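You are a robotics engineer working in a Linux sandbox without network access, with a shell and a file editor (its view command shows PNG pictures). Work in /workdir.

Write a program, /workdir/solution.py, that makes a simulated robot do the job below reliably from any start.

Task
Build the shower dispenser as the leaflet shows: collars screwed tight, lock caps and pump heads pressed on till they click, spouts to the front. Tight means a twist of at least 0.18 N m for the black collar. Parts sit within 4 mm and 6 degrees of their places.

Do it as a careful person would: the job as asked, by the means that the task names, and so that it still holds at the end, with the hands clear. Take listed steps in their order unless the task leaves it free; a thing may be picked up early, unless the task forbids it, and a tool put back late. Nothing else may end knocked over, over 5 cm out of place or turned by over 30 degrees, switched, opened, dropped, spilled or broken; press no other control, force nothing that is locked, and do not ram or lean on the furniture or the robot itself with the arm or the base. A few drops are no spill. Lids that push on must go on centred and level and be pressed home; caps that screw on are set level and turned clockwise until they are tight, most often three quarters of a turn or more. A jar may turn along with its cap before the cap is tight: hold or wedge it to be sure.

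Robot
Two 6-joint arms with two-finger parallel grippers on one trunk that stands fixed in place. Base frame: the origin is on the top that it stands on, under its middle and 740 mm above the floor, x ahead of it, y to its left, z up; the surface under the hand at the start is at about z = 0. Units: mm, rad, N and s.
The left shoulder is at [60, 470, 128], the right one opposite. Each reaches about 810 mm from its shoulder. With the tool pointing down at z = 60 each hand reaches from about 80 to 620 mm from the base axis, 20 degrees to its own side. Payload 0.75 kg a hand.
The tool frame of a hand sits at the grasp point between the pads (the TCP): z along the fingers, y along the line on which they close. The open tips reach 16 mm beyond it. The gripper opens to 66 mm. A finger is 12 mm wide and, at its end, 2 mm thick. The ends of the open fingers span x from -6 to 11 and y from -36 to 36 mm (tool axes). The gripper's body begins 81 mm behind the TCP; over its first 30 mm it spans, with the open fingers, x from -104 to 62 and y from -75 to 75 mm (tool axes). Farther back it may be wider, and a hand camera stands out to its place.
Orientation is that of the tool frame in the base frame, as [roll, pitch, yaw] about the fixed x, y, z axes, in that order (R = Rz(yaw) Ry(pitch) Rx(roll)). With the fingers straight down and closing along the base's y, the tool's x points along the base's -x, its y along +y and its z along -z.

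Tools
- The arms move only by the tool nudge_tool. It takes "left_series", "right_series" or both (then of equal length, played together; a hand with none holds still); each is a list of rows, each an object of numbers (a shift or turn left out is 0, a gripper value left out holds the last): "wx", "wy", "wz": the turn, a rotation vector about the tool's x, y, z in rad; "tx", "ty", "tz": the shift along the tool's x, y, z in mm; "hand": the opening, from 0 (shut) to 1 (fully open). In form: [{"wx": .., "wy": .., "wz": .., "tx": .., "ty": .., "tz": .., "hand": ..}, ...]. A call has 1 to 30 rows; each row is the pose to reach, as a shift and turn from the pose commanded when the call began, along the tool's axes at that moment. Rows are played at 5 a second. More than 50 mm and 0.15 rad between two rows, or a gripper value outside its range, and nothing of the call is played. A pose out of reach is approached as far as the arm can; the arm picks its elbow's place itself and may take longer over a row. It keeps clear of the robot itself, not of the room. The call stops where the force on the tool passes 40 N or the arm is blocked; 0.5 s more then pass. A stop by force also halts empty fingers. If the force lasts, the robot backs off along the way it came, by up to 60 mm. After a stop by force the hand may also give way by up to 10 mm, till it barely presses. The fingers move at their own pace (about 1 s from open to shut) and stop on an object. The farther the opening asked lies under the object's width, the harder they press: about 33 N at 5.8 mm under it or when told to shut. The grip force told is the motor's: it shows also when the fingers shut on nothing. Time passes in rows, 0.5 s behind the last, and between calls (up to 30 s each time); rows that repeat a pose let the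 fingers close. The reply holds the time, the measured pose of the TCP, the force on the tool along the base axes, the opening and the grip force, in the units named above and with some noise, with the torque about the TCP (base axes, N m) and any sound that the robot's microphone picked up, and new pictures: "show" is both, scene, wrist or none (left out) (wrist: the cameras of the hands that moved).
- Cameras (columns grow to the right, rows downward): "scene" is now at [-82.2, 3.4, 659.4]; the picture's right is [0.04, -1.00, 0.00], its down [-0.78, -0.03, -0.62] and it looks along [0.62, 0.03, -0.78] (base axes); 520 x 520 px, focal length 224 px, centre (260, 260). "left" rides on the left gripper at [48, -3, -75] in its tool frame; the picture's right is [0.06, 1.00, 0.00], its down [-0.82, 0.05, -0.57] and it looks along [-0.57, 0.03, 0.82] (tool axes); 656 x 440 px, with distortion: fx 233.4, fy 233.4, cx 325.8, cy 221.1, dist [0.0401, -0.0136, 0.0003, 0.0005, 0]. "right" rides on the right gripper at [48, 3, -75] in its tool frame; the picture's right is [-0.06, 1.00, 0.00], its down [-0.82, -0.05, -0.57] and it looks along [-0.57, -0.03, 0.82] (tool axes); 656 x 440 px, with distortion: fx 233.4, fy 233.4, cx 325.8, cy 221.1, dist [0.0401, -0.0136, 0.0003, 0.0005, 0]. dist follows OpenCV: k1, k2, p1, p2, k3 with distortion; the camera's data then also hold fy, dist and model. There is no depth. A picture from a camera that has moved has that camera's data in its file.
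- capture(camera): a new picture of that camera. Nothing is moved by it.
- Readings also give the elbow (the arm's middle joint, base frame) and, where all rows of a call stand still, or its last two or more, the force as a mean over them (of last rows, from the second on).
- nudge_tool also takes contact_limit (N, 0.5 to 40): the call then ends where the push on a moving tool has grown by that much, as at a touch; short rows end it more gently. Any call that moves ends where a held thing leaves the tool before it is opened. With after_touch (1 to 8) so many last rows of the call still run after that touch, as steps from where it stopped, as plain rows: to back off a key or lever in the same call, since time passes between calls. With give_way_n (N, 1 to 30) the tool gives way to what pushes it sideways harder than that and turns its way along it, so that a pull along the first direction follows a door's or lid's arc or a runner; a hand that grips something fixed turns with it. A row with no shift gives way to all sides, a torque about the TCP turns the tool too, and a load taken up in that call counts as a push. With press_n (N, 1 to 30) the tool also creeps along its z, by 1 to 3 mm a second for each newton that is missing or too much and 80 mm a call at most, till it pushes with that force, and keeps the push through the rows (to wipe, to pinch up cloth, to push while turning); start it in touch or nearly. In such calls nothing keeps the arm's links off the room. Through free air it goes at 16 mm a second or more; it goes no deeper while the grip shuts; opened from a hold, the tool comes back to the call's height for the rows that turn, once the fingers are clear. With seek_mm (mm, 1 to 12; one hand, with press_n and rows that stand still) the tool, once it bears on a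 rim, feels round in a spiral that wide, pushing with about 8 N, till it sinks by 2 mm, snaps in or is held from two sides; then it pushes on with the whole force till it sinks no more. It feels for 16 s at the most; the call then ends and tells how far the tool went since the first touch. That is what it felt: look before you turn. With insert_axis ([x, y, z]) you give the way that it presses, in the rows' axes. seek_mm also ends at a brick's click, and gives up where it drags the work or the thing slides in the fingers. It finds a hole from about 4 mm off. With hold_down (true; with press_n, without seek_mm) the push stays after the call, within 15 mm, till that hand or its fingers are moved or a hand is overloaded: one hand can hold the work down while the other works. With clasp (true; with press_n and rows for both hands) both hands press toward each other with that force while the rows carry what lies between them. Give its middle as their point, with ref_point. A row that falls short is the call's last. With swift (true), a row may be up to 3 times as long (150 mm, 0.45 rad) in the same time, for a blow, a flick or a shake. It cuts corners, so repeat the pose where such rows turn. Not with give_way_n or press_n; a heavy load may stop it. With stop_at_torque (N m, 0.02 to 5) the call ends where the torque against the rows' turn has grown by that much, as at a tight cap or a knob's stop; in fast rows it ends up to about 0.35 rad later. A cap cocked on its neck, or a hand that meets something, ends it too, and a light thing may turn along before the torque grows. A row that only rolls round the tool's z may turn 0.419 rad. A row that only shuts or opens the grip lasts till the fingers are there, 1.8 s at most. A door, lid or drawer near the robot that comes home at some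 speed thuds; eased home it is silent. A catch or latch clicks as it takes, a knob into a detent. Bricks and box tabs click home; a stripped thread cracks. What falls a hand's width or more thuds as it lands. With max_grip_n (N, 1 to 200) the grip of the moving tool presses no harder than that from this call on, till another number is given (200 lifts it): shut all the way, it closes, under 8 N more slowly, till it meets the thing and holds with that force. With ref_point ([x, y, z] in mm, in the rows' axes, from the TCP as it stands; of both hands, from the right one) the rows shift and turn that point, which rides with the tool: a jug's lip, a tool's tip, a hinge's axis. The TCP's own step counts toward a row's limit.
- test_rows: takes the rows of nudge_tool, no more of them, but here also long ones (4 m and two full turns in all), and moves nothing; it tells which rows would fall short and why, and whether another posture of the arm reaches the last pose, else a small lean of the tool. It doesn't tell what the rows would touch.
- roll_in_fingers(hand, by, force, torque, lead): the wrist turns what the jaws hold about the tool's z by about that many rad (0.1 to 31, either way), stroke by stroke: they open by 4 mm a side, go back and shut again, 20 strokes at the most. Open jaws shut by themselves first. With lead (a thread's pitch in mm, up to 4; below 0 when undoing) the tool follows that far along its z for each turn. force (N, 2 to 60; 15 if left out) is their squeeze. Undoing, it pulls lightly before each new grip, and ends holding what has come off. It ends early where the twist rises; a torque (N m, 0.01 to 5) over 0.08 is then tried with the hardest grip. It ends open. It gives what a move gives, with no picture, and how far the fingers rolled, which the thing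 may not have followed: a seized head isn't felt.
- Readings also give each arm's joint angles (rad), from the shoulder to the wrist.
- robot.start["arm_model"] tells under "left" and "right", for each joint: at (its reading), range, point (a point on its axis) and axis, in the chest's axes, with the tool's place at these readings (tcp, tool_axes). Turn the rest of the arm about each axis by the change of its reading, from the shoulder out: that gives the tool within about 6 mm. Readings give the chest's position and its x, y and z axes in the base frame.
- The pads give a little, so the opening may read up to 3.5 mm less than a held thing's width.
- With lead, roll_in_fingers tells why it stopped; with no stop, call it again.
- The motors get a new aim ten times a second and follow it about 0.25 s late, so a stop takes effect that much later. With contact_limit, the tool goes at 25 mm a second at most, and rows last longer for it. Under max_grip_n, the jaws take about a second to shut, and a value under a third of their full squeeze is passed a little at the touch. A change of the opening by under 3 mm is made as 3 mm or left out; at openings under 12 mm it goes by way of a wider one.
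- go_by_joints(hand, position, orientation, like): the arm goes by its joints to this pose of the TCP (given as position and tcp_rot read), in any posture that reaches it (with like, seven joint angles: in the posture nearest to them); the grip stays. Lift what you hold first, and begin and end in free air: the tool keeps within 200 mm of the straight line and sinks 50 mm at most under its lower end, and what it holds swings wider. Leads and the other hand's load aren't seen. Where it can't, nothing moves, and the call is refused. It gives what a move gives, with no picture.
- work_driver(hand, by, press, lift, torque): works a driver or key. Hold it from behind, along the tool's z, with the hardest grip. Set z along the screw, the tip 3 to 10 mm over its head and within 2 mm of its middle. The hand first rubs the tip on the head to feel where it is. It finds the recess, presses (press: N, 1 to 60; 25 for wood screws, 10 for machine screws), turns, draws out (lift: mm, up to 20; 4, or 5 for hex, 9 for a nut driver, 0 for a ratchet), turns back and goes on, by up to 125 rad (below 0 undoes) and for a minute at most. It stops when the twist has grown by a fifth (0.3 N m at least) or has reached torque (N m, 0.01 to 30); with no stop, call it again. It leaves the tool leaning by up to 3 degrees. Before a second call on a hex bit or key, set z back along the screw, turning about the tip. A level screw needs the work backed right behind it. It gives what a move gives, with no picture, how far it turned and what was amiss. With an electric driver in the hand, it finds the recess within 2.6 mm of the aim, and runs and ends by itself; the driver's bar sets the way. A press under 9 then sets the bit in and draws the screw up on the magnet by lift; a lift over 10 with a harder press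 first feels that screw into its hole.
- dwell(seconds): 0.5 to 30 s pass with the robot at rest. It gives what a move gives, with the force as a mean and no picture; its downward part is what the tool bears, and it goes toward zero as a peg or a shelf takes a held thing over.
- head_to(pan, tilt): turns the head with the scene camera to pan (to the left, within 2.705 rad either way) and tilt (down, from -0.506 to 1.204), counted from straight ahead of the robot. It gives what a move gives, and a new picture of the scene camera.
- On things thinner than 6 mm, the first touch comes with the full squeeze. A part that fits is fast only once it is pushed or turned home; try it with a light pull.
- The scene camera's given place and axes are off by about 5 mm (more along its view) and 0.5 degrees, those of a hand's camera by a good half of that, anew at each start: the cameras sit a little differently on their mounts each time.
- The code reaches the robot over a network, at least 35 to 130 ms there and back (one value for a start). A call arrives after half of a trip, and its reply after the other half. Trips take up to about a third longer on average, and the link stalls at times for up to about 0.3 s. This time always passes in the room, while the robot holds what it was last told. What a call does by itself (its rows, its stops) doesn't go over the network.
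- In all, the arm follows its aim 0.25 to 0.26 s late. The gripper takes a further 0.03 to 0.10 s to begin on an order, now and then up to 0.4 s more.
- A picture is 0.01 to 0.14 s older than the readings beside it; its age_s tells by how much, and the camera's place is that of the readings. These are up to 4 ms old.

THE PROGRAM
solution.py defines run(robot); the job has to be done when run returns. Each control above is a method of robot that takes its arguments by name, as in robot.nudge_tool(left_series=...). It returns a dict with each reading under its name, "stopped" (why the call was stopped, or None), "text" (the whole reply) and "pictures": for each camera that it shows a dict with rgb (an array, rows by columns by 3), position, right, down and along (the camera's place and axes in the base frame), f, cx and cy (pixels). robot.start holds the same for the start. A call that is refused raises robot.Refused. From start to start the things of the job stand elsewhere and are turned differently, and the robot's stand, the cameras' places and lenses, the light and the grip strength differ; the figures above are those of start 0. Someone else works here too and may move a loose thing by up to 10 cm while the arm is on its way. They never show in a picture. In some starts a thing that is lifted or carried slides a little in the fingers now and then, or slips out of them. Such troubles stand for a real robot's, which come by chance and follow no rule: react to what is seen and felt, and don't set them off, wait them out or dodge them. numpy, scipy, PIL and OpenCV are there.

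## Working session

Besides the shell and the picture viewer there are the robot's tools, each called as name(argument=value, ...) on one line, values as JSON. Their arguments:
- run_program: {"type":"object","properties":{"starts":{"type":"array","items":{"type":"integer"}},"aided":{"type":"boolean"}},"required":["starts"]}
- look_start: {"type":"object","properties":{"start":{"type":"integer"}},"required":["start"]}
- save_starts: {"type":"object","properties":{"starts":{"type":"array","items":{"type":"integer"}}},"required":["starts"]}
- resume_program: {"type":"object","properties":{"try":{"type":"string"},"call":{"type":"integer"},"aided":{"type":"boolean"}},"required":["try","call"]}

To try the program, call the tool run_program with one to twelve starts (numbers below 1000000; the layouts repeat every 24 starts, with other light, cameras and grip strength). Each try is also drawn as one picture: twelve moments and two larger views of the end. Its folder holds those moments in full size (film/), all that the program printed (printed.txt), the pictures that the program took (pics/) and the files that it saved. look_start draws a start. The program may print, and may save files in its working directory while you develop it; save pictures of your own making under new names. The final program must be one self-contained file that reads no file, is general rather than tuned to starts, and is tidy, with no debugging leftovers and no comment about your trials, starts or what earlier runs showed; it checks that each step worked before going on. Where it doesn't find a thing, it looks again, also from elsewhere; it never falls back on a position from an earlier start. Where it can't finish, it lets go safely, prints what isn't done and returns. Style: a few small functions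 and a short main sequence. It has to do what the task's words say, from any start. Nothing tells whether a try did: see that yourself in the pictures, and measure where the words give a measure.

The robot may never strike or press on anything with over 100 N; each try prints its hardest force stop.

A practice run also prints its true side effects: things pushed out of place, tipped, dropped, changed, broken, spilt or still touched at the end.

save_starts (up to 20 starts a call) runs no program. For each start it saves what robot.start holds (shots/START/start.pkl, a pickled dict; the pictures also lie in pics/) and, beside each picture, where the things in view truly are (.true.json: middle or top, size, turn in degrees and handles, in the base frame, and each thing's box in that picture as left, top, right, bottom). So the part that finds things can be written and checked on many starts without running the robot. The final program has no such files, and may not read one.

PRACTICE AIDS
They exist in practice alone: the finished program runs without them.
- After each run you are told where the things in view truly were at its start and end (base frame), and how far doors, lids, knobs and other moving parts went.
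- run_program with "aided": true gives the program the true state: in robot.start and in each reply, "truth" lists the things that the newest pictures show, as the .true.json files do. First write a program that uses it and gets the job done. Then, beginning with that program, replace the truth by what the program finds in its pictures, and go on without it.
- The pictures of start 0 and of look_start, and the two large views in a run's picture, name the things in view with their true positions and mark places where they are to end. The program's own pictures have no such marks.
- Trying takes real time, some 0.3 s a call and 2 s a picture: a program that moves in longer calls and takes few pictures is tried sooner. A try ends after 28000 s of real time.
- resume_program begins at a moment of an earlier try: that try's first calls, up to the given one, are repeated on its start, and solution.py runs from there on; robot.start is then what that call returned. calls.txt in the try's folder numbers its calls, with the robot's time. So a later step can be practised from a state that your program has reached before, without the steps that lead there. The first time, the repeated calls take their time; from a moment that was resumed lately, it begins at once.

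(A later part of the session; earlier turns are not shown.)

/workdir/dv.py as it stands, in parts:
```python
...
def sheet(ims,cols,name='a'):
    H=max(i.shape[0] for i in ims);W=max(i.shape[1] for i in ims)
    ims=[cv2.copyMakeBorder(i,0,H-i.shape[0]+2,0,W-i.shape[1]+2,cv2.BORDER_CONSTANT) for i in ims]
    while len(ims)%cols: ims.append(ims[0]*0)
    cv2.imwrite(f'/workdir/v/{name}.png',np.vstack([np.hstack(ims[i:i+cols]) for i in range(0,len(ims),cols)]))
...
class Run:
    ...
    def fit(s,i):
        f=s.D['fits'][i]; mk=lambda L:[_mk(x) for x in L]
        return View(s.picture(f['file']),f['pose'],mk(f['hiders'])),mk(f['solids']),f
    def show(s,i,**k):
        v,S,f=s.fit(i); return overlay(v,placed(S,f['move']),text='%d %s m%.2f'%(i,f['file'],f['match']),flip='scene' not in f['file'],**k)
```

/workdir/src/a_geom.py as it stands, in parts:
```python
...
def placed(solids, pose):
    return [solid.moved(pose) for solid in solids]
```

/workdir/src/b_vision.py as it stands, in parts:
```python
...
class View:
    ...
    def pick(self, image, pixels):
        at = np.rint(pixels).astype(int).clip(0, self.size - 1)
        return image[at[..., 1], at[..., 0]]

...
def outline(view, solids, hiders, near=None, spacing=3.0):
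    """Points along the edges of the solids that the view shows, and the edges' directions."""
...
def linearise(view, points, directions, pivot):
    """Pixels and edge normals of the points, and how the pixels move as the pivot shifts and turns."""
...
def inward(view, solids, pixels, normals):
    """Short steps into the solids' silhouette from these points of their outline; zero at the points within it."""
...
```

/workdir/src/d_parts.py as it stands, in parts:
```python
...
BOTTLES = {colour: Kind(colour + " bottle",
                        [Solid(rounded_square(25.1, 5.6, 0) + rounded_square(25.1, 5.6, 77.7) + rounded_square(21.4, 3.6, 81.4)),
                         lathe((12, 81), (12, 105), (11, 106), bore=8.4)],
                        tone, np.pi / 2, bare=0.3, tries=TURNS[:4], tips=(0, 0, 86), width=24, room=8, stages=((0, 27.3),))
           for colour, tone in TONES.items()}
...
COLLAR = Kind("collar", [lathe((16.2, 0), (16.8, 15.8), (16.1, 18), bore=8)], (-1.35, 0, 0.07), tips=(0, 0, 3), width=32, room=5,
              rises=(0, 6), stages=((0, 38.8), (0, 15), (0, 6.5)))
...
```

run_program(starts=[1,2,3,4,5,8,10,11,13,14,19,22], aided=true)

```text
start 1: the program ran to its end; ended at 2566 s after 1666 calls; force stops 0; side effects: none; picture: runs/015_start1/film.png
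truly, at the start (base frame, mm): green dispenser bottle middle [566.0, 410.0, 53.0], turned 161.0 degrees; green name plate middle [319.0, 288.0, 22.0], turned -90.0 degrees; dip tube pump middle [434.0, -194.0, 71.0], turned -90.0 degrees; orange dispenser bottle middle [472.0, 196.0, 53.0], turned -82.0 degrees; orange name plate middle [319.0, 412.0, 22.0], turned -90.0 degrees; dip tube pump middle [434.0, -250.0, 71.0], turned -90.0 degrees; purple dispenser bottle middle [399.0, 421.0, 53.0], turned 151.0 degrees; purple name plate middle [319.0, 350.0, 22.0], turned -90.0 degrees; dip tube pump middle [434.0, -306.0, 71.0], turned -90.0 degrees; lock bar middle [239.0, 340.0, 16.0], turned -90.0 degrees; black collar middle [202.0, -137.0, 9.0], turned -31.0 degrees; pump head middle [132.0, -52.0, 11.0], turned -79.0 degrees; black collar middle [374.0, -234.0, 9.0], turned 18.0 degrees; pump head middle [218.0, -217.0, 11.0], turned -115.0 degrees; black collar middle [340.0, -336.0, 9.0], turned -160.0 degrees; pump head middle [160.0, -285.0, 11.0], turned 71.0 degrees
truly, at the end (base frame, mm): green dispenser bottle middle [334.0, 129.0, 59.0], turned 90.0 degrees; green name plate middle [300.0, 129.0, 24.0], turned -90.0 degrees; dip tube pump middle [334.0, 129.0, 82.0], turned -53.0 degrees; orange dispenser bottle middle [334.0, 50.0, 59.0], turned -91.0 degrees; orange name plate middle [300.0, 50.0, 24.0], turned -90.0 degrees; dip tube pump middle [334.0, 50.0, 82.0], turned -67.0 degrees; purple dispenser bottle middle [334.0, -30.0, 59.0], turned 88.0 degrees; purple name plate middle [300.0, -29.0, 24.0], turned -90.0 degrees; dip tube pump middle [334.0, -30.0, 82.0], turned -41.0 degrees; lock bar middle [334.0, 50.0, 91.0], turned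 -90.0 degrees; black collar middle [334.0, 129.0, 109.0], turned -32.0 degrees; pump head middle [121.0, 230.0, 8.0], turned -22.0 degrees; black collar middle [334.0, 50.0, 109.0], turned 34.0 degrees; pump head middle [218.0, -217.0, 11.0], turned -115.0 degrees; black collar middle [334.0, -30.0, 109.0], turned -139.0 degrees; pump head middle [160.0, -285.0, 11.0], turned 71.0 degrees
GIVEUP no hand can get at the pump head
GIVEUP no hand can get at the pump head
GIVEUP no hand can get at the pump head

start 2: the program ran to its end; ended at 1889 s after 1047 calls; force stops 0; side effects: none; picture: runs/015_start2/film.png
truly, at the start (base frame, mm): green dispenser bottle middle [429.0, 227.0, 53.0], turned -21.0 degrees; green name plate middle [319.0, 38.0, 22.0], turned -90.0 degrees; dip tube pump middle [434.0, -444.0, 71.0], turned -90.0 degrees; orange dispenser bottle middle [506.0, 127.0, 53.0], turned 30.0 degrees; orange name plate middle [319.0, 162.0, 22.0], turned -90.0 degrees; dip tube pump middle [434.0, -500.0, 71.0], turned -90.0 degrees; purple dispenser bottle middle [164.0, 26.0, 53.0], turned -82.0 degrees; purple name plate middle [319.0, 100.0, 22.0], turned -90.0 degrees; dip tube pump middle [434.0, -556.0, 71.0], turned -90.0 degrees; lock bar middle [239.0, 90.0, 16.0], turned -90.0 degrees; black collar middle [366.0, -416.0, 9.0], turned -60.0 degrees; pump head middle [216.0, -335.0, 11.0], turned -74.0 degrees; black collar middle [366.0, -473.0, 9.0], turned -81.0 degrees; pump head middle [193.0, -490.0, 11.0], turned -107.0 degrees; black collar middle [350.0, -567.0, 9.0], turned -67.0 degrees; pump head middle [254.0, -593.0, 11.0], turned 6.0 degrees
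truly, at the end (base frame, mm): green dispenser bottle middle [333.0, -120.0, 59.0], turned -90.0 degrees; green name plate middle [300.0, -119.0, 24.0], turned -90.0 degrees; orange dispenser bottle middle [333.0, -201.0, 59.0], turned 0.0 degrees; orange name plate middle [300.0, -200.0, 24.0], turned -90.0 degrees; purple dispenser bottle middle [334.0, -280.0, 59.0], turned -91.0 degrees; purple name plate middle [300.0, -280.0, 24.0], turned -90.0 degrees; dip tube pump middle [334.0, -280.0, 82.0], turned -44.0 degrees; lock bar middle [334.0, -200.0, 91.0], turned -90.0 degrees; black collar middle [333.0, -120.0, 109.0], turned 43.0 degrees; pump head middle [323.0, -120.0, 146.0], turned -92.0 degrees; black collar middle [333.0, -201.0, 109.0], turned -31.0 degrees; pump head middle [323.0, -200.0, 148.0], turned -92.0 degrees; black collar middle [334.0, -280.0, 109.0], turned -33.0 degrees; pump head middle [323.0, -280.0, 146.0], turned -92.0 degrees; red lock cap middle [334.0, -72.0, 104.0], turned -136.0 degrees; red lock cap middle [334.0, -328.0, 104.0], turned -141.0 degrees

start 3: the program ran to its end; ended at 1626 s after 939 calls; force stops 0; side effects: none; picture: runs/015_start3/film.png
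truly, at the start (base frame, mm): green dispenser bottle middle [417.0, 379.0, 53.0], turned 19.0 degrees; green name plate middle [319.0, 288.0, 22.0], turned -90.0 degrees; dip tube pump middle [434.0, -194.0, 71.0], turned -90.0 degrees; orange dispenser bottle middle [443.0, 115.0, 53.0], turned -132.0 degrees; orange name plate middle [319.0, 412.0, 22.0], turned -90.0 degrees; dip tube pump middle [434.0, -250.0, 71.0], turned -90.0 degrees; purple dispenser bottle middle [397.0, 485.0, 53.0], turned 142.0 degrees; purple name plate middle [319.0, 350.0, 22.0], turned -90.0 degrees; dip tube pump middle [434.0, -306.0, 71.0], turned -90.0 degrees; lock bar middle [239.0, 340.0, 16.0], turned -90.0 degrees; black collar middle [486.0, -153.0, 9.0], turned 4.0 degrees; pump head middle [151.0, -83.0, 11.0], turned -85.0 degrees; black collar middle [324.0, -189.0, 9.0], turned -96.0 degrees; pump head middle [213.0, -199.0, 11.0], turned -127.0 degrees; black collar middle [340.0, -308.0, 9.0], turned -119.0 degrees; pump head middle [148.0, -314.0, 11.0], turned -78.0 degrees
truly, at the end (base frame, mm): green dispenser bottle middle [334.0, 130.0, 59.0], turned -2.0 degrees; green name plate middle [300.0, 131.0, 24.0], turned -90.0 degrees; dip tube pump middle [334.0, 131.0, 82.0], turned -69.0 degrees; orange dispenser bottle middle [333.0, 50.0, 59.0], turned -180.0 degrees; orange name plate middle [299.0, 50.0, 24.0], turned -90.0 degrees; dip tube pump middle [333.0, 50.0, 83.0], turned -60.0 degrees; purple dispenser bottle middle [333.0, -31.0, 59.0], turned 90.0 degrees; purple name plate middle [299.0, -30.0, 24.0], turned -89.0 degrees; dip tube pump middle [332.0, -32.0, 83.0], turned -61.0 degrees; lock bar middle [334.0, 51.0, 91.0], turned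 -90.0 degrees; black collar middle [482.0, -158.0, 9.0], turned 6.0 degrees; pump head middle [151.0, -83.0, 11.0], turned -85.0 degrees; black collar middle [334.0, 130.0, 109.0], turned -133.0 degrees; pump head middle [213.0, -199.0, 11.0], turned -127.0 degrees; black collar middle [340.0, -308.0, 9.0], turned -119.0 degrees; pump head middle [148.0, -314.0, 11.0], turned -78.0 degrees
GIVEUP the collar does not lie in the fingers as it should
^^^^^^^^^^^^^^
  File "solution.py", line 1301, in install
    try: return _inst(bench, kind, host, offset)
                ~~~~~^^^^^^^^^^^^^^^^^^^^^^^^^^^
  File "solution.py", line 1202, in install
    raise Trouble(trouble)
<run_path>.Trouble: the collar does not lie in the fingers as it should

start 4: the program ran to its end; ended at 862 s after 443 calls; force stops 0; side effects: none; picture: runs/015_start4/film.png
truly, at the start (base frame, mm): green dispenser bottle middle [151.0, -8.0, 53.0], turned 54.0 degrees; green name plate middle [319.0, 88.0, 22.0], turned -90.0 degrees; dip tube pump middle [434.0, -394.0, 71.0], turned -90.0 degrees; orange dispenser bottle middle [455.0, -75.0, 53.0], turned -62.0 degrees; orange name plate middle [319.0, 212.0, 22.0], turned -90.0 degrees; dip tube pump middle [434.0, -450.0, 71.0], turned -90.0 degrees; purple dispenser bottle middle [390.0, 108.0, 53.0], turned -115.0 degrees; purple name plate middle [319.0, 150.0, 22.0], turned -90.0 degrees; dip tube pump middle [434.0, -506.0, 71.0], turned -90.0 degrees; lock bar middle [239.0, 140.0, 16.0], turned -90.0 degrees; black collar middle [361.0, -350.0, 9.0], turned -92.0 degrees; pump head middle [267.0, -402.0, 11.0], turned -90.0 degrees; black collar middle [340.0, -453.0, 9.0], turned -89.0 degrees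; pump head middle [150.0, -369.0, 11.0], turned -124.0 degrees; black collar middle [311.0, -524.0, 9.0], turned -88.0 degrees; pump head middle [292.0, -459.0, 11.0], turned 0.0 degrees
truly, at the end (base frame, mm): green dispenser bottle middle [334.0, -70.0, 59.0], turned 0.0 degrees; green name plate middle [300.0, -70.0, 24.0], turned -90.0 degrees; dip tube pump middle [434.0, -394.0, 71.0], turned -90.0 degrees; orange dispenser bottle middle [334.0, -150.0, 59.0], turned -89.0 degrees; orange name plate middle [300.0, -149.0, 24.0], turned -90.0 degrees; dip tube pump middle [434.0, -450.0, 71.0], turned -90.0 degrees; purple dispenser bottle middle [334.0, -230.0, 59.0], turned -179.0 degrees; purple name plate middle [300.0, -229.0, 24.0], turned -89.0 degrees; dip tube pump middle [434.0, -506.0, 71.0], turned -90.0 degrees; lock bar middle [241.0, 138.0, 16.0], turned -90.0 degrees; pump head middle [150.0, -369.0, 11.0], turned -124.0 degrees; red lock cap middle [254.0, -290.0, 9.0], turned -66.0 degrees
GIVEUP the dispenser is not seen where it should be
^^^^^^^^^^^^^^^^^^^^^
  File "solution.py", line 1301, in install
    try: return _inst(bench, kind, host, offset)
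                ~~~~~^^^^^^^^^^^^^^^^^^^^^^^^^^^
  File "solution.py", line 1202, in install
    raise Trouble(trouble)
<run_path>.Trouble: the dispenser is not seen where it should be

start 5: the program ran to its end; ended at 1863 s after 1049 calls; force stops 0; side effects: none; picture: runs/015_start5/film.png
truly, at the start (base frame, mm): green dispenser bottle middle [89.0, -63.0, 53.0], turned -141.0 degrees; green name plate middle [219.0, 188.0, 22.0], turned -90.0 degrees; dip tube pump middle [334.0, -294.0, 71.0], turned -90.0 degrees; orange dispenser bottle middle [292.0, 399.0, 53.0], turned 157.0 degrees; orange name plate middle [219.0, 312.0, 22.0], turned -90.0 degrees; dip tube pump middle [334.0, -350.0, 71.0], turned -90.0 degrees; purple dispenser bottle middle [292.0, 229.0, 53.0], turned -68.0 degrees; purple name plate middle [219.0, 250.0, 22.0], turned -90.0 degrees; dip tube pump middle [334.0, -406.0, 71.0], turned -90.0 degrees; lock bar middle [139.0, 240.0, 16.0], turned -90.0 degrees; black collar middle [261.0, -253.0, 9.0], turned -88.0 degrees; pump head middle [188.0, -294.0, 11.0], turned -51.0 degrees; black collar middle [271.0, -310.0, 9.0], turned -100.0 degrees; pump head middle [37.0, -273.0, 11.0], turned -103.0 degrees; black collar middle [269.0, -414.0, 9.0], turned -106.0 degrees; pump head middle [193.0, -429.0, 11.0], turned -94.0 degrees
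truly, at the end (base frame, mm): green dispenser bottle middle [234.0, 30.0, 59.0], turned 178.0 degrees; green name plate middle [200.0, 29.0, 24.0], turned -90.0 degrees; dip tube pump middle [234.0, 30.0, 82.0], turned -49.0 degrees; orange dispenser bottle middle [234.0, -50.0, 59.0], turned 88.0 degrees; orange name plate middle [199.0, -49.0, 24.0], turned -90.0 degrees; dip tube pump middle [234.0, -49.0, 82.0], turned -51.0 degrees; purple dispenser bottle middle [234.0, -130.0, 59.0], turned -91.0 degrees; purple name plate middle [200.0, -130.0, 24.0], turned -90.0 degrees; lock bar middle [235.0, -50.0, 91.0], turned -90.0 degrees; black collar middle [234.0, 30.0, 109.0], turned -73.0 degrees; pump head middle [188.0, -294.0, 11.0], turned -51.0 degrees; black collar middle [234.0, -50.0, 109.0], turned -66.0 degrees; pump head middle [223.0, -130.0, 147.0], turned -91.0 degrees; black collar middle [234.0, -130.0, 109.0], turned -50.0 degrees; pump head middle [193.0, -429.0, 11.0], turned -94.0 degrees; red lock cap middle [234.0, -178.0, 104.0], turned -89.0 degrees
GIVEUP no hand can get at the pump head
GIVEUP no hand can get at the pump head

start 8: the program ran to its end; ended at 966 s after 513 calls; force stops 0; side effects: none; picture: runs/015_start8/film.png
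truly, at the start (base frame, mm): green dispenser bottle middle [474.0, 285.0, 53.0], turned 26.0 degrees; green name plate middle [319.0, 288.0, 22.0], turned -90.0 degrees; dip tube pump middle [434.0, -194.0, 71.0], turned -90.0 degrees; orange dispenser bottle middle [438.0, 200.0, 53.0], turned 131.0 degrees; orange name plate middle [319.0, 412.0, 22.0], turned -90.0 degrees; dip tube pump middle [434.0, -250.0, 71.0], turned -90.0 degrees; purple dispenser bottle middle [526.0, 480.0, 53.0], turned -22.0 degrees; purple name plate middle [319.0, 350.0, 22.0], turned -90.0 degrees; dip tube pump middle [434.0, -306.0, 71.0], turned -90.0 degrees; lock bar middle [236.0, 340.0, 16.0], turned -91.0 degrees; black collar middle [367.0, -142.0, 9.0], turned -38.0 degrees; pump head middle [153.0, -83.0, 11.0], turned -128.0 degrees; black collar middle [344.0, -201.0, 9.0], turned -111.0 degrees; pump head middle [171.0, -179.0, 11.0], turned -108.0 degrees; black collar middle [346.0, -369.0, 9.0], turned -122.0 degrees; pump head middle [200.0, -239.0, 11.0], turned 125.0 degrees
truly, at the end (base frame, mm): green dispenser bottle middle [335.0, 131.0, 59.0], turned 0.0 degrees; green name plate middle [300.0, 130.0, 24.0], turned -91.0 degrees; dip tube pump middle [334.0, 130.0, 83.0], turned -60.0 degrees; orange dispenser bottle middle [333.0, 50.0, 59.0], turned 90.0 degrees; orange name plate middle [299.0, 50.0, 24.0], turned -90.0 degrees; dip tube pump middle [333.0, 49.0, 83.0], turned -60.0 degrees; purple dispenser bottle middle [334.0, -30.0, 59.0], turned -89.0 degrees; purple name plate middle [300.0, -31.0, 24.0], turned -89.0 degrees; dip tube pump middle [334.0, -30.0, 83.0], turned -58.0 degrees; lock bar middle [335.0, 50.0, 91.0], turned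 -90.0 degrees; black collar middle [371.0, -137.0, 9.0], turned -40.0 degrees; pump head middle [153.0, -83.0, 11.0], turned -128.0 degrees; black collar middle [344.0, -201.0, 9.0], turned -111.0 degrees; pump head middle [171.0, -179.0, 11.0], turned -108.0 degrees; black collar middle [346.0, -369.0, 9.0], turned -122.0 degrees; pump head middle [200.0, -239.0, 11.0], turned 125.0 degrees
GIVEUP the collar does not lie in the fingers as it should
^^^^^^^^^^^^^^
  File "solution.py", line 1301, in install
    try: return _inst(bench, kind, host, offset)
                ~~~~~^^^^^^^^^^^^^^^^^^^^^^^^^^^
  File "solution.py", line 1202, in install
    raise Trouble(trouble)
<run_path>.Trouble: the collar does not lie in the fingers as it should

start 10: the program ran to its end; ended at 235 s after 83 calls; force stops 0; side effects: none; picture: runs/015_start10/film.png
truly, at the start (base frame, mm): green dispenser bottle middle [480.0, 370.0, 53.0], turned 90.0 degrees; green name plate middle [319.0, 138.0, 22.0], turned -90.0 degrees; dip tube pump middle [434.0, -344.0, 71.0], turned -90.0 degrees; orange dispenser bottle middle [188.0, -11.0, 53.0], turned 91.0 degrees; orange name plate middle [319.0, 262.0, 22.0], turned -90.0 degrees; dip tube pump middle [434.0, -400.0, 71.0], turned -90.0 degrees; purple dispenser bottle middle [438.0, 273.0, 53.0], turned 22.0 degrees; purple name plate middle [319.0, 200.0, 22.0], turned -90.0 degrees; dip tube pump middle [434.0, -456.0, 71.0], turned -90.0 degrees; lock bar middle [239.0, 190.0, 16.0], turned -90.0 degrees; black collar middle [320.0, -359.0, 9.0], turned -58.0 degrees; pump head middle [124.0, -246.0, 11.0], turned -93.0 degrees; black collar middle [377.0, -365.0, 9.0], turned -96.0 degrees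; pump head middle [330.0, -289.0, 11.0], turned -101.0 degrees; black collar middle [341.0, -440.0, 9.0], turned -117.0 degrees; pump head middle [210.0, -404.0, 11.0], turned -75.0 degrees
truly, at the end (base frame, mm): green dispenser bottle middle [480.0, 370.0, 53.0], turned 90.0 degrees; green name plate middle [319.0, 138.0, 22.0], turned -90.0 degrees; dip tube pump middle [434.0, -344.0, 71.0], turned -90.0 degrees; orange dispenser bottle middle [188.0, -11.0, 53.0], turned 91.0 degrees; orange name plate middle [319.0, 262.0, 22.0], turned -90.0 degrees; dip tube pump middle [434.0, -400.0, 71.0], turned -90.0 degrees; purple dispenser bottle middle [440.0, 273.0, 53.0], turned 19.0 degrees; purple name plate middle [319.0, 200.0, 22.0], turned -90.0 degrees; dip tube pump middle [434.0, -456.0, 71.0], turned -90.0 degrees; lock bar middle [239.0, 190.0, 16.0], turned -90.0 degrees; black collar middle [320.0, -359.0, 9.0], turned -58.0 degrees; pump head middle [124.0, -246.0, 11.0], turned -93.0 degrees; black collar middle [377.0, -365.0, 9.0], turned -96.0 degrees; pump head middle [330.0, -289.0, 11.0], turned -101.0 degrees; black collar middle [341.0, -440.0, 9.0], turned -117.0 degrees; pump head middle [210.0, -404.0, 11.0], turned -75.0 degrees
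GIVEUP the purple bottle does not lie in the fingers as it should
^^^^^^^
  File "solution.py", line 1301, in install
    try: return _inst(bench, kind, host, offset)
                ~~~~~^^^^^^^^^^^^^^^^^^^^^^^^^^^
  File "solution.py", line 1202, in install
    raise Trouble(trouble)
<run_path>.Trouble: the purple bottle does not lie in the fingers as it should

start 11: the program ran to its end; ended at 340 s after 154 calls; force stops 0; side effects: none; picture: runs/015_start11/film.png
truly, at the start (base frame, mm): green dispenser bottle middle [507.0, 218.0, 53.0], turned 86.0 degrees; green name plate middle [319.0, 288.0, 22.0], turned -90.0 degrees; dip tube pump middle [434.0, -194.0, 71.0], turned -90.0 degrees; orange dispenser bottle middle [497.0, 449.0, 53.0], turned 138.0 degrees; orange name plate middle [319.0, 412.0, 22.0], turned -90.0 degrees; dip tube pump middle [434.0, -250.0, 71.0], turned -90.0 degrees; purple dispenser bottle middle [447.0, 319.0, 53.0], turned -38.0 degrees; purple name plate middle [319.0, 350.0, 22.0], turned -90.0 degrees; dip tube pump middle [434.0, -306.0, 71.0], turned -90.0 degrees; lock bar middle [239.0, 340.0, 16.0], turned -90.0 degrees; black collar middle [371.0, -159.0, 9.0], turned -80.0 degrees; pump head middle [231.0, -199.0, 11.0], turned -35.0 degrees; black collar middle [341.0, -221.0, 9.0], turned -90.0 degrees; pump head middle [331.0, -284.0, 11.0], turned 165.0 degrees; black collar middle [374.0, -350.0, 9.0], turned -66.0 degrees; pump head middle [149.0, -301.0, 11.0], turned -58.0 degrees
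truly, at the end (base frame, mm): green dispenser bottle middle [505.0, 218.0, 53.0], turned 86.0 degrees; green name plate middle [319.0, 288.0, 22.0], turned -90.0 degrees; dip tube pump middle [434.0, -194.0, 71.0], turned -90.0 degrees; orange dispenser bottle middle [334.0, 50.0, 59.0], turned 90.0 degrees; orange name plate middle [319.0, 412.0, 22.0], turned -90.0 degrees; dip tube pump middle [434.0, -250.0, 71.0], turned -90.0 degrees; purple dispenser bottle middle [334.0, -30.0, 59.0], turned -89.0 degrees; purple name plate middle [319.0, 350.0, 22.0], turned -90.0 degrees; dip tube pump middle [434.0, -306.0, 71.0], turned -90.0 degrees; lock bar middle [239.0, 340.0, 16.0], turned -90.0 degrees; black collar middle [371.0, -159.0, 9.0], turned -80.0 degrees; pump head middle [231.0, -199.0, 11.0], turned -35.0 degrees; black collar middle [341.0, -221.0, 9.0], turned -90.0 degrees; pump head middle [331.0, -284.0, 11.0], turned 165.0 degrees; black collar middle [374.0, -350.0, 9.0], turned -66.0 degrees; pump head middle [149.0, -301.0, 11.0], turned -58.0 degrees
GIVEUP the green bottle does not lie in the fingers as it should
^^^^^^^^
  File "solution.py", line 1301, in install
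    try: return _inst(bench, kind, host, offset)
                ~~~~~^^^^^^^^^^^^^^^^^^^^^^^^^^^
  File "solution.py", line 1202, in install
    raise Trouble(trouble)
<run_path>.Trouble: the green bottle does not lie in the fingers as it should

start 13: the program ran to its end; ended at 1758 s after 988 calls; force stops 0; side effects: none; picture: runs/015_start13/film.png
truly, at the start (base frame, mm): green dispenser bottle middle [446.0, 400.0, 53.0], turned -45.0 degrees; green name plate middle [319.0, 188.0, 22.0], turned -90.0 degrees; dip tube pump middle [434.0, -294.0, 71.0], turned -90.0 degrees; orange dispenser bottle middle [67.0, 157.0, 53.0], turned 95.0 degrees; orange name plate middle [319.0, 312.0, 22.0], turned -90.0 degrees; dip tube pump middle [434.0, -350.0, 71.0], turned -90.0 degrees; purple dispenser bottle middle [419.0, 134.0, 53.0], turned 68.0 degrees; purple name plate middle [319.0, 250.0, 22.0], turned -90.0 degrees; dip tube pump middle [434.0, -406.0, 71.0], turned -90.0 degrees; lock bar middle [239.0, 240.0, 16.0], turned -90.0 degrees; black collar middle [345.0, -301.0, 9.0], turned -84.0 degrees; pump head middle [159.0, -278.0, 11.0], turned -114.0 degrees; black collar middle [338.0, -379.0, 9.0], turned 108.0 degrees; pump head middle [253.0, -289.0, 11.0], turned -111.0 degrees; black collar middle [345.0, -479.0, 9.0], turned -171.0 degrees; pump head middle [218.0, -389.0, 11.0], turned -123.0 degrees
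truly, at the end (base frame, mm): green dispenser bottle middle [334.0, 30.0, 59.0], turned -90.0 degrees; green name plate middle [300.0, 30.0, 24.0], turned -90.0 degrees; dip tube pump middle [333.0, 30.0, 82.0], turned -70.0 degrees; orange dispenser bottle middle [333.0, -51.0, 59.0], turned 90.0 degrees; orange name plate middle [300.0, -50.0, 24.0], turned -91.0 degrees; dip tube pump middle [333.0, -51.0, 82.0], turned -42.0 degrees; purple dispenser bottle middle [333.0, -131.0, 59.0], turned 0.0 degrees; purple name plate middle [198.0, 8.0, 18.0], turned -87.0 degrees; dip tube pump middle [333.0, -131.0, 82.0], turned -48.0 degrees; lock bar middle [334.0, -50.0, 91.0], turned -90.0 degrees; black collar middle [334.0, 30.0, 109.0], turned -61.0 degrees; pump head middle [322.0, -130.0, 146.0], turned -94.0 degrees; black collar middle [333.0, -51.0, 109.0], turned 128.0 degrees; pump head middle [322.0, 30.0, 146.0], turned -91.0 degrees; black collar middle [333.0, -131.0, 109.0], turned -119.0 degrees; pump head middle [322.0, -50.0, 146.0], turned -96.0 degrees
GIVEUP the purple name plate is not where it was seen

start 14: the program ran to its end; ended at 1114 s after 587 calls; force stops 0; side effects: none; picture: runs/015_start14/film.png
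truly, at the start (base frame, mm): green dispenser bottle middle [415.0, 217.0, 53.0], turned 91.0 degrees; green name plate middle [319.0, 88.0, 22.0], turned -90.0 degrees; dip tube pump middle [434.0, -394.0, 71.0], turned -90.0 degrees; orange dispenser bottle middle [545.0, 219.0, 53.0], turned -134.0 degrees; orange name plate middle [319.0, 212.0, 22.0], turned -90.0 degrees; dip tube pump middle [434.0, -450.0, 71.0], turned -90.0 degrees; purple dispenser bottle middle [491.0, -7.0, 53.0], turned -2.0 degrees; purple name plate middle [319.0, 150.0, 22.0], turned -90.0 degrees; dip tube pump middle [434.0, -506.0, 71.0], turned -90.0 degrees; lock bar middle [239.0, 140.0, 16.0], turned -90.0 degrees; black collar middle [344.0, -347.0, 9.0], turned 49.0 degrees; pump head middle [261.0, -349.0, 11.0], turned 106.0 degrees; black collar middle [330.0, -439.0, 9.0], turned -78.0 degrees; pump head middle [163.0, -384.0, 11.0], turned 20.0 degrees; black collar middle [334.0, -557.0, 9.0], turned -67.0 degrees; pump head middle [249.0, -417.0, 11.0], turned -98.0 degrees
truly, at the end (base frame, mm): green dispenser bottle middle [333.0, -71.0, 59.0], turned 90.0 degrees; green name plate middle [300.0, -70.0, 24.0], turned -90.0 degrees; dip tube pump middle [333.0, -72.0, 83.0], turned -43.0 degrees; orange dispenser bottle middle [334.0, -150.0, 59.0], turned 180.0 degrees; orange name plate middle [300.0, -150.0, 24.0], turned -89.0 degrees; dip tube pump middle [334.0, -150.0, 83.0], turned -43.0 degrees; purple dispenser bottle middle [333.0, -231.0, 59.0], turned 0.0 degrees; purple name plate middle [146.0, -3.0, 18.0], turned -90.0 degrees; dip tube pump middle [332.0, -232.0, 83.0], turned -45.0 degrees; lock bar middle [334.0, -150.0, 91.0], turned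 -90.0 degrees; black collar middle [346.0, -347.0, 9.0], turned 46.0 degrees; pump head middle [261.0, -349.0, 11.0], turned 106.0 degrees; black collar middle [330.0, -439.0, 9.0], turned -78.0 degrees; pump head middle [163.0, -384.0, 11.0], turned 20.0 degrees; black collar middle [334.0, -557.0, 9.0], turned -67.0 degrees; pump head middle [249.0, -417.0, 11.0], turned -98.0 degrees
GIVEUP the purple name plate is not where it was seen
GIVEUP the collar does not lie in the fingers as it should
^^^^^^^^^^^^^^
  File "solution.py", line 1301, in install
    try: return _inst(bench, kind, host, offset)
                ~~~~~^^^^^^^^^^^^^^^^^^^^^^^^^^^
  File "solution.py", line 1202, in install
    raise Trouble(trouble)
<run_path>.Trouble: the collar does not lie in the fingers as it should

start 19: the program ran to its end; ended at 1466 s after 873 calls; force stops 0; side effects: none; picture: runs/015_start19/film.png
truly, at the start (base frame, mm): green dispenser bottle middle [480.0, 57.0, 53.0], turned 5.0 degrees; green name plate middle [319.0, 288.0, 22.0], turned -90.0 degrees; dip tube pump middle [434.0, -194.0, 71.0], turned -90.0 degrees; orange dispenser bottle middle [485.0, -56.0, 53.0], turned -152.0 degrees; orange name plate middle [319.0, 412.0, 22.0], turned -90.0 degrees; dip tube pump middle [434.0, -250.0, 71.0], turned -90.0 degrees; purple dispenser bottle middle [529.0, 428.0, 53.0], turned 159.0 degrees; purple name plate middle [319.0, 350.0, 22.0], turned -90.0 degrees; dip tube pump middle [434.0, -306.0, 71.0], turned -90.0 degrees; lock bar middle [239.0, 340.0, 16.0], turned -90.0 degrees; black collar middle [279.0, -148.0, 9.0], turned -2.0 degrees; pump head middle [201.0, -183.0, 11.0], turned -78.0 degrees; black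 collar middle [335.0, -237.0, 9.0], turned -90.0 degrees; pump head middle [266.0, -255.0, 11.0], turned 101.0 degrees; black collar middle [324.0, -369.0, 9.0], turned -114.0 degrees; pump head middle [199.0, -337.0, 11.0], turned -62.0 degrees
truly, at the end (base frame, mm): green dispenser bottle middle [333.0, 131.0, 59.0], turned 0.0 degrees; green name plate middle [299.0, 130.0, 24.0], turned -90.0 degrees; dip tube pump middle [333.0, 131.0, 83.0], turned -52.0 degrees; orange dispenser bottle middle [333.0, 50.0, 59.0], turned -90.0 degrees; orange name plate middle [300.0, 49.0, 24.0], turned -90.0 degrees; dip tube pump middle [333.0, 48.0, 83.0], turned -58.0 degrees; purple dispenser bottle middle [334.0, -30.0, 59.0], turned 91.0 degrees; purple name plate middle [299.0, -30.0, 24.0], turned -90.0 degrees; dip tube pump middle [335.0, -31.0, 83.0], turned -43.0 degrees; lock bar middle [334.0, 50.0, 91.0], turned -90.0 degrees; black collar middle [334.0, 131.0, 129.0], turned -17.0 degrees; pump head middle [201.0, -183.0, 11.0], turned -78.0 degrees; black collar middle [335.0, -237.0, 9.0], turned -90.0 degrees; pump head middle [266.0, -255.0, 11.0], turned 101.0 degrees; black collar middle [324.0, -369.0, 9.0], turned -114.0 degrees; pump head middle [199.0, -337.0, 11.0], turned -62.0 degrees
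GIVEUP the collar is not where it was seen
^^^^^^^^^^^^^^^^^^^^^^^^^^^^^^
  File "solution.py", line 1301, in install
    try: return _inst(bench, kind, host, offset)
                ~~~~~^^^^^^^^^^^^^^^^^^^^^^^^^^^
  File "solution.py", line 1202, in install
    raise Trouble(trouble)
<run_path>.Trouble: the collar is not where it was seen

start 22: the program ran to its end; ended at 276 s after 82 calls; force stops 0; side effects: none; picture: runs/015_start22/film.png
truly, at the start (base frame, mm): green dispenser bottle middle [35.0, 256.0, 53.0], turned 161.0 degrees; green name plate middle [319.0, 288.0, 22.0], turned -90.0 degrees; dip tube pump middle [434.0, -194.0, 71.0], turned -90.0 degrees; orange dispenser bottle middle [427.0, 318.0, 53.0], turned 124.0 degrees; orange name plate middle [319.0, 412.0, 22.0], turned -90.0 degrees; dip tube pump middle [434.0, -250.0, 71.0], turned -90.0 degrees; purple dispenser bottle middle [500.0, 145.0, 53.0], turned 165.0 degrees; purple name plate middle [319.0, 350.0, 22.0], turned -90.0 degrees; dip tube pump middle [434.0, -306.0, 71.0], turned -90.0 degrees; lock bar middle [239.0, 340.0, 16.0], turned -90.0 degrees; black collar middle [409.0, -116.0, 9.0], turned -107.0 degrees; pump head middle [255.0, -155.0, 11.0], turned -80.0 degrees; black collar middle [186.0, -197.0, 9.0], turned 104.0 degrees; pump head middle [165.0, -123.0, 11.0], turned -125.0 degrees; black collar middle [358.0, -242.0, 9.0], turned -108.0 degrees; pump head middle [155.0, -295.0, 11.0], turned -76.0 degrees
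truly, at the end (base frame, mm): green dispenser bottle middle [35.0, 256.0, 53.0], turned 161.0 degrees; green name plate middle [319.0, 288.0, 22.0], turned -90.0 degrees; dip tube pump middle [434.0, -194.0, 71.0], turned -90.0 degrees; orange dispenser bottle middle [427.0, 318.0, 53.0], turned 124.0 degrees; orange name plate middle [319.0, 412.0, 22.0], turned -90.0 degrees; dip tube pump middle [434.0, -250.0, 71.0], turned -90.0 degrees; purple dispenser bottle middle [497.0, 144.0, 53.0], turned 164.0 degrees; purple name plate middle [319.0, 350.0, 22.0], turned -90.0 degrees; dip tube pump middle [434.0, -306.0, 71.0], turned -90.0 degrees; lock bar middle [239.0, 340.0, 16.0], turned -90.0 degrees; black collar middle [409.0, -116.0, 9.0], turned -107.0 degrees; pump head middle [255.0, -155.0, 11.0], turned -80.0 degrees; black collar middle [186.0, -197.0, 9.0], turned 104.0 degrees; pump head middle [165.0, -123.0, 11.0], turned -125.0 degrees; black collar middle [358.0, -242.0, 9.0], turned -108.0 degrees; pump head middle [155.0, -295.0, 11.0], turned -76.0 degrees
GIVEUP the purple bottle does not lie in the fingers as it should
^^^^^^^
  File "solution.py", line 1301, in install
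    try: return _inst(bench, kind, host, offset)
                ~~~~~^^^^^^^^^^^^^^^^^^^^^^^^^^^
  File "solution.py", line 1202, in install
    raise Trouble(trouble)
<run_path>.Trouble: the purple bottle does not lie in the fingers as it should
```

```bash
cd /workdir; for s in 10 11 22 3 8 14; do echo == $s; grep -B3 "TAKE TROUBLE.*does not lie" runs/015_start$s/dev.txt | grep "in_hand<take" | cut -c1-150 | head -4; done; echo; for s in 1 2 13; do grep "in_hand<take" runs/015_start$s/dev.txt | awk 'NR%2==1{printf "%s/%s ", $(NF-4), $NF}'; echo; done
```

```text
== 10
[42 155]    fit 17 in_hand<take 042_left [-0.07  0.03  0.43  0.06  0.   -0.12] m 0.82 n 174 f 0.10
[42 155]    fit 18 in_hand<take 042_left [-0.08  0.03  0.44  0.05 -0.   -0.14] m 0.82 n 174 f 0.10
[59 187]    fit 27 in_hand<take 059_left [ 0.48  0.11  0.49  0.02  0.04 -2.23] m 0.81 n 168 f 0.12
[59 187]    fit 28 in_hand<take 059_left [ 0.46  0.11  0.51  0.01  0.03 -2.3 ] m 0.81 n 168 f 0.12
== 11
[112 273]    fit 58 in_hand<take 112_left [ 0.25 -0.05  0.35  0.02 -0.11  0.2 ] m 0.84 n 166 f 0.10
[112 273]    fit 59 in_hand<take 112_left [ 0.23 -0.06  0.39  0.02 -0.13  0.2 ] m 0.86 n 166 f 0.10
[134 307]    fit 70 in_hand<take 134_left [-0.22 -0.05  0.56 -0.01 -0.11  0.04] m 0.86 n 173 f 0.10
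[134 307]    fit 71 in_hand<take 134_left [-0.33 -0.06  0.75 -0.01 -0.18  0.12] m 0.87 n 172 f 0.10
== 22
[54 214]    fit 53 in_hand<take 054_left [-0.24  0.01  0.34 -0.02 -0.05  0.11] m 0.88 n 202 f 0.16
[54 214]    fit 54 in_hand<take 054_left [-0.25  0.01  0.36 -0.02 -0.05  0.11] m 0.88 n 202 f 0.16
[77 267]    fit 76 in_hand<take 077_left [-0.28  0.03  1.03  0.09 -0.19  0.02] m 0.82 n 203 f 0.16
[77 267]    fit 77 in_hand<take 077_left [-0.35  0.02  1.11  0.09 -0.23  0.02] m 0.82 n 202 f 0.15
== 3
[896 1543]    fit 475 in_hand<take 896_right [ 1.12 -0.09 -0.46 -0.01  0.25 -0.  ] m 0.86 n 133 f 0.01
[896 1543]    fit 476 in_hand<take 896_right [ 1.17 -0.08 -0.5  -0.01  0.32 -0.  ] m 0.86 n 133 f 0.01
[913 1575]    fit 481 in_hand<take 913_right [ 1.47 -0.02 -0.52 -0.01  0.16 -0.  ] m 0.89 n 136 f 0.03
[913 1575]    fit 482 in_hand<take 913_right [ 1.64  0.   -0.65 -0.    0.12 -0.  ] m 0.91 n 136 f 0.03
== 8
[478 901]    fit 267 in_hand<take 478_right [ 0.9  -0.04 -0.17  0.01 -0.23 -0.  ] m 0.79 n 125 f 0.05
[478 901]    fit 268 in_hand<take 478_right [ 1.07 -0.05 -0.25  0.01 -0.43 -0.  ] m 0.81 n 124 f 0.05
[493 929]    fit 276 in_hand<take 493_right [ 1.66 -0.09  0.02 -0.01 -0.15  0.  ] m 0.88 n 120 f 0.18
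[493 929]    fit 277 in_hand<take 493_right [ 1.92 -0.09 -0.1  -0.02 -0.3   0.  ] m 0.88 n 120 f 0.19
== 14
[552 1047]    fit 291 in_hand<take 552_right [ 1.54 -0.13 -1.2   0.01  0.04 -0.  ] m 0.84 n 134 f 0.01
[552 1047]    fit 292 in_hand<take 552_right [ 1.78 -0.12 -1.38  0.02 -0.06 -0.  ] m 0.80 n 133 f 0.01
[567 1076]    fit 297 in_hand<take 567_right [ 1.23 -0.08 -0.98 -0.01  0.07  0.  ] m 0.80 n 136 f 0.02
[567 1076]    fit 298 in_hand<take 567_right [ 1.36 -0.09 -1.08 -0.   -0.01 -0.  ] m 0.79 n 136 f 0.02

0.88/0.57 0.87/0.18 0.76/0.40 0.73/0.44 0.70/0.24 0.56/0.53 0.92/1.00 0.93/0.73 0.88/0.51 0.82/1.00 0.80/1.00 0.80/1.00 0.76/0.67 0.77/0.89 0.77/0.31 0.83/0.85 0.76/0.69 0.67/1.00 
0.78/0.36 0.82/0.50 0.80/0.40 0.83/0.62 0.77/0.75 0.73/0.64 0.83/0.70 0.72/0.80 0.77/0.83 0.91/1.00 0.87/0.59 0.84/0.64 0.54/1.00 0.62/1.00 0.53/1.00 0.77/0.78 0.75/0.68 0.76/0.78 0.52/1.00 0.48/1.00 0.59/1.00 
0.79/0.53 0.84/0.35 0.62/0.54 0.73/0.67 0.64/0.32 0.60/0.59 0.94/1.00 0.89/0.82 0.84/0.81 0.74/1.00 0.69/1.00 0.67/1.00 0.80/0.58 0.78/0.78 0.83/0.79 0.61/1.00 0.58/1.00 0.70/1.00 
```

```bash
cd /workdir && export OMP_NUM_THREADS=1; cat > t54.py <<'E'
from dv import *
ims=[]
for s,i,k in((10,17,BOTTLES['purple']),(11,58,BOTTLES['green']),(3,475,COLLAR),(14,291,COLLAR)):
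    R=Run('015_start%d'%s); v,S,f=R.fit(i); ims.append(cv2.resize(R.show(i,gamma=1),None,fx=.6,fy=.6,interpolation=cv2.INTER_AREA))
    S=placed(S,f['move']); X,Dr=outline(v,S,[]); px,nr,_=linearise(v,X,Dr,v.pose); iw=inward(v,S,px,nr); t=v.pick(v.tones,(px+iw)[iw.any(1)])
    print(s,'table',v.table,'part',np.median(t,0),'contrast',np.median(t,0)-v.table,'want',k.tone)
sheet(ims,4)
E
python3 t54.py
```

```text
10 table [ 4.2   0.09 -0.08] part [4.92 0.3  0.24] contrast [0.72 0.21 0.33] want (-0.92, 0.3, 0.63)
11 table [ 4.22  0.09 -0.11] part [ 5.26 -0.06 -0.33] contrast [ 1.05 -0.15 -0.22] want (-0.42, -0.58, -0.34)
3 table [ 4.09  0.03 -0.  ] part [ 3.77  0.04 -0.09] contrast [-0.31  0.01 -0.08] want (-1.35, 0, 0.07)
14 table [ 4.34  0.07 -0.06] part [ 4.11  0.11 -0.14] contrast [-0.23  0.04 -0.08] want (-1.35, 0, 0.07)
```

View /workdir/v/a.png

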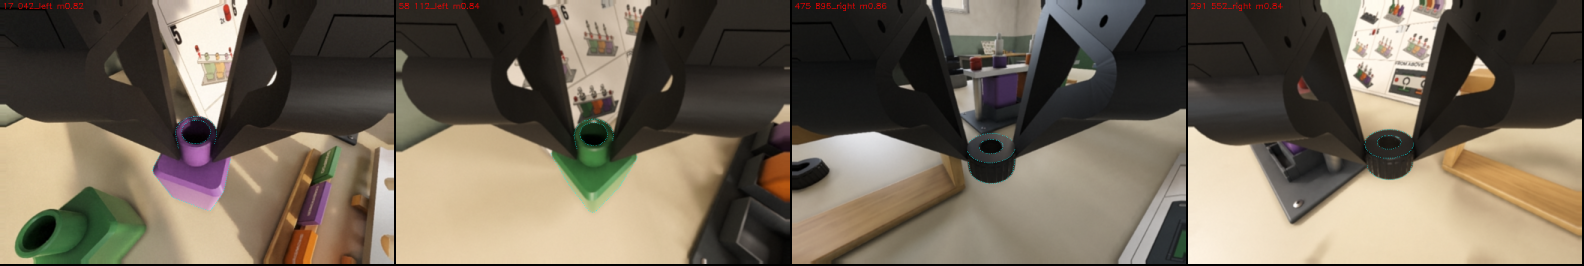

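```bash
cd /workdir && for s in 1 2 3 4 5 8 13 14 19; do echo == $s; ./lg 015_start$s "TROUBLE|GIVEUP|STOP|REACH|HEARD [pt]" 0 99999 200 120 | grep -v -E "MOVE_PART|does not lie" | awk '{k=$0; sub(/^[^]]*\] /,"",k); if(k!=p)print; p=k}' | head -12; done
```

```text
== 1
[214 442] LOCATE TROUBLE the purple name plate is not where it was seen
[214 442] TAKE TROUBLE the purple name plate is not where it was seen
[1663 2527] HEARD thud
[1665 2531] GIVEUP no hand can get at the pump head
== 2
== 3
[613 1108] HEARD pop
== 4
[345 703] LINE_UP TROUBLE the dispenser is not seen where it should be
[345 703] PASS_RIM TROUBLE the dispenser is not seen where it should be
[386 769] LINE_UP TROUBLE the dispenser is not seen where it should be
[386 769] PASS_RIM TROUBLE the dispenser is not seen where it should be
[427 836] LINE_UP TROUBLE the dispenser is not seen where it should be
[427 836] PASS_RIM TROUBLE the dispenser is not seen where it should be
[443 862] GIVEUP the dispenser is not seen where it should be
== 5
[1010 1755] GIVEUP no hand can get at the pump head
== 8
== 13
[244 491] LOCATE TROUBLE the purple name plate is not where it was seen
[244 491] TAKE TROUBLE the purple name plate is not where it was seen
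[270 553] GIVEUP the purple name plate is not where it was seen
[915 1617] LOCATE TROUBLE the pump head is not where it was seen
[915 1617] TAKE TROUBLE the pump head is not where it was seen
== 14
[277 542] LOCATE TROUBLE the purple name plate is not where it was seen
[277 542] TAKE TROUBLE the purple name plate is not where it was seen
[300 601] GIVEUP the purple name plate is not where it was seen
[318 649] LINE_UP TROUBLE the dispenser is not seen where it should be
[318 649] PASS_RIM TROUBLE the dispenser is not seen where it should be
== 19
[332 667] LOCATE TROUBLE the lock cap is not where it was seen
[332 667] TAKE TROUBLE the lock cap is not where it was seen
[810 1386] HEARD pop
[871 1462] INSPECT TROUBLE the collar is not seen in its place
[873 1466] LOCATE TROUBLE the collar is not where it was seen
[873 1466] TAKE TROUBLE the collar is not where it was seen
[873 1466] GIVEUP the collar is not where it was seen
```

```bash
cd /workdir && ./lg 015_start1 "LINE_UP|LOWER|PRESS|TAKE|HEARD|INSPECT|TURN|SURVEY" 1480 1666 50 150 | sed -e 's/off (/(/' ; ./lg 015_start5 "LOCATE|TAKE|SURVEY|GIVEUP" 900 1100 20 330
```

```text
[1501 2298] TURN_DOWN 13.21 w 30.7 [9, 8, 10, 6, 20, 23, 16, 29, 34]
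[1506 2304] INSPECT collar (-0.1 -80.0 101.2 | -0.1 0.5 31.2)
[1521 2339] TAKE pump head left tilt 0 cost 1.3 w 19.5
[1534 2360] LINE_UP pump head z 13.3 bias [0. 0. 0.] miss (0.1 0.1 0.9 | -0.2 0.0 0.0)
[1536 2363] LOWER 9.6 floor -2 (0.4 -1.1 9.6 | -0.7 -0.8 -0.4) F [2.0, -2.5, 10.9]
[1541 2369] PRESS False (-4.2 2.6 -13.8 | 1.0 1.7 0.3) 6:9.7 11:9.4 15:4.5 19:-3.1 23:-13.8
[1552 2383] LINE_UP pump head z 13.3 bias [0. 0. 0.] miss (0.6 -0.4 1.4 | -0.4 -0.0 0.0)
[1555 2388] LOWER -3.6 floor -2 (-0.2 1.1 -3.6 | 0.2 0.3 -0.0) F [0.8, -1.4, 2.7]
[1560 2394] PRESS False (-3.2 2.2 -12.3 | -0.3 0.5 0.3) 6:-5.0 11:-7.7 15:-11.5 19:-11.9 23:-12.3
[1567 2403] LINE_UP pump head z 13.3 bias [-0.84  0.33  0.  ] miss (-0.4 0.1 0.1 | -0.0 0.4 0.1)
[1569 2406] LOWER -2.3 floor -2 (-0.6 1.0 -2.3 | 0.2 0.2 -0.3) F [0.3, -0.7, 4.4]
[1574 2412] PRESS False (-2.5 0.9 -12.0 | -0.3 1.0 0.2) 6:-9.1 11:-11.0 15:-11.1 19:-11.3 23:-12.0
[1589 2431] LINE_UP pump head z 13.3 bias [ 0.85 -0.29  0.  ] miss (-0.2 0.1 -1.3 | -0.1 0.3 -0.1)
[1591 2434] LOWER -1.6 floor -2 (-0.4 0.2 -1.6 | 0.0 0.1 -0.0) F [3.5, -3.6, 9.7]
[1596 2440] PRESS False (-1.2 0.5 -1.9 | -0.2 0.4 0.1) 6:-1.8 11:-1.8 15:-1.8 19:-2.0 23:-1.9
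[1601 2446] LINE_UP pump head z 13.3 bias [-0.22 -0.77  0.  ] miss (-0.3 0.1 0.1 | 0.1 -0.1 0.0)
[1603 2450] LOWER -1.4 floor -2 (-0.5 0.2 -1.4 | 0.3 0.6 -0.0) F [3.5, -5.3, 8.9]
[1608 2456] PRESS False (-1.8 0.5 -1.8 | -0.1 0.5 0.1) 6:-1.1 11:-1.3 15:-1.6 19:-1.7 23:-1.8
[1619 2469] LINE_UP pump head z 13.3 bias [0.22 0.77 0.  ] miss (-0.4 0.1 1.8 | -0.3 0.0 0.0)
[1621 2472] LOWER -3.2 floor -2 (-1.1 0.2 -3.2 | 0.4 0.5 0.0) F [2.0, -2.8, 3.2]
[1626 2478] PRESS False (-3.7 2.4 -19.3 | 0.0 0.7 0.0) 6:-8.9 11:-15.8 15:-18.8 19:-19.3 23:-19.3
[1632 2486] LINE_UP pump head z 13.3 bias [-1.73  0.48  0.  ] miss (0.0 0.1 0.2 | -0.0 0.2 0.2)
[1634 2490] LOWER -3.2 floor -2 (-1.5 1.6 -3.2 | 0.7 0.4 -0.2) F [3.3, -2.8, 3.0]
[1639 2496] PRESS False (-3.6 3.9 -17.2 | 0.2 0.6 -0.0) 6:-8.0 11:-17.0 15:-17.2 19:-17.3 23:-17.2
[1652 2512] LINE_UP pump head z 13.3 bias [ 1.72 -0.54  0.  ] miss (-0.5 0.2 -0.0 | 0.0 0.1 -0.2)
[1654 2515] LOWER -2.2 floor -2 (-1.0 0.6 -2.2 | 0.5 0.5 -0.0) F [1.9, -2.5, 3.9]
[1659 2521] PRESS False (-2.5 3.5 -16.9 | 0.6 0.7 0.2) 6:-5.8 11:-12.8 15:-16.3 19:-16.4 23:-16.9
[1663 2527] HEARD thud
[1665 2531] TAKE pump head None
[1665 2531] TAKE pump head None
[1665 2531] TAKE pump head None
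[1665 2531] TAKE pump head None
[1665 2531] TAKE pump head None
[1665 2531] TAKE pump head None
[1665 2531] TAKE pump head None
[1665 2531] TAKE pump head None
[1665 2531] TAKE pump head None
[1665 2531] TAKE pump head None
[1665 2531] TAKE pump head None
[1665 2531] TAKE pump head None
[1665 2531] TAKE pump head None
[1665 2531] TAKE pump head None
[1665 2531] TAKE pump head None
[1665 2531] TAKE pump head None
[1665 2531] TAKE pump head None
[1665 2531] TAKE pump head None
[1665 2531] TAKE pump head None
[1665 2531] TAKE pump head None
[1665 2531] TAKE pump head None
[1665 2531] TAKE pump head None
[1010 1755] LOCATE pump head (125.5 201.2 -0.4 | 0.0 0.0 178.7) [(429, 0.46), (430, 0.43)]
[1010 1755] TAKE pump head None
[1010 1755] TAKE pump head None
[1010 1755] TAKE pump head None
[1010 1755] TAKE pump head None
[1010 1755] TAKE pump head None
[1010 1755] TAKE pump head None
[1010 1755] TAKE pump head None
[1010 1755] TAKE pump head None
[1010 1755] TAKE pump head None
[1010 1755] TAKE pump head None
[1010 1755] TAKE pump head None
[1010 1755] TAKE pump head None
[1010 1755] TAKE pump head None
[1010 1755] TAKE pump head None
[1010 1755] TAKE pump head None
[1010 1755] TAKE pump head None
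[1010 1755] TAKE pump head None
[1010 1755] TAKE pump head None
[1010 1755] TAKE pump head None
```

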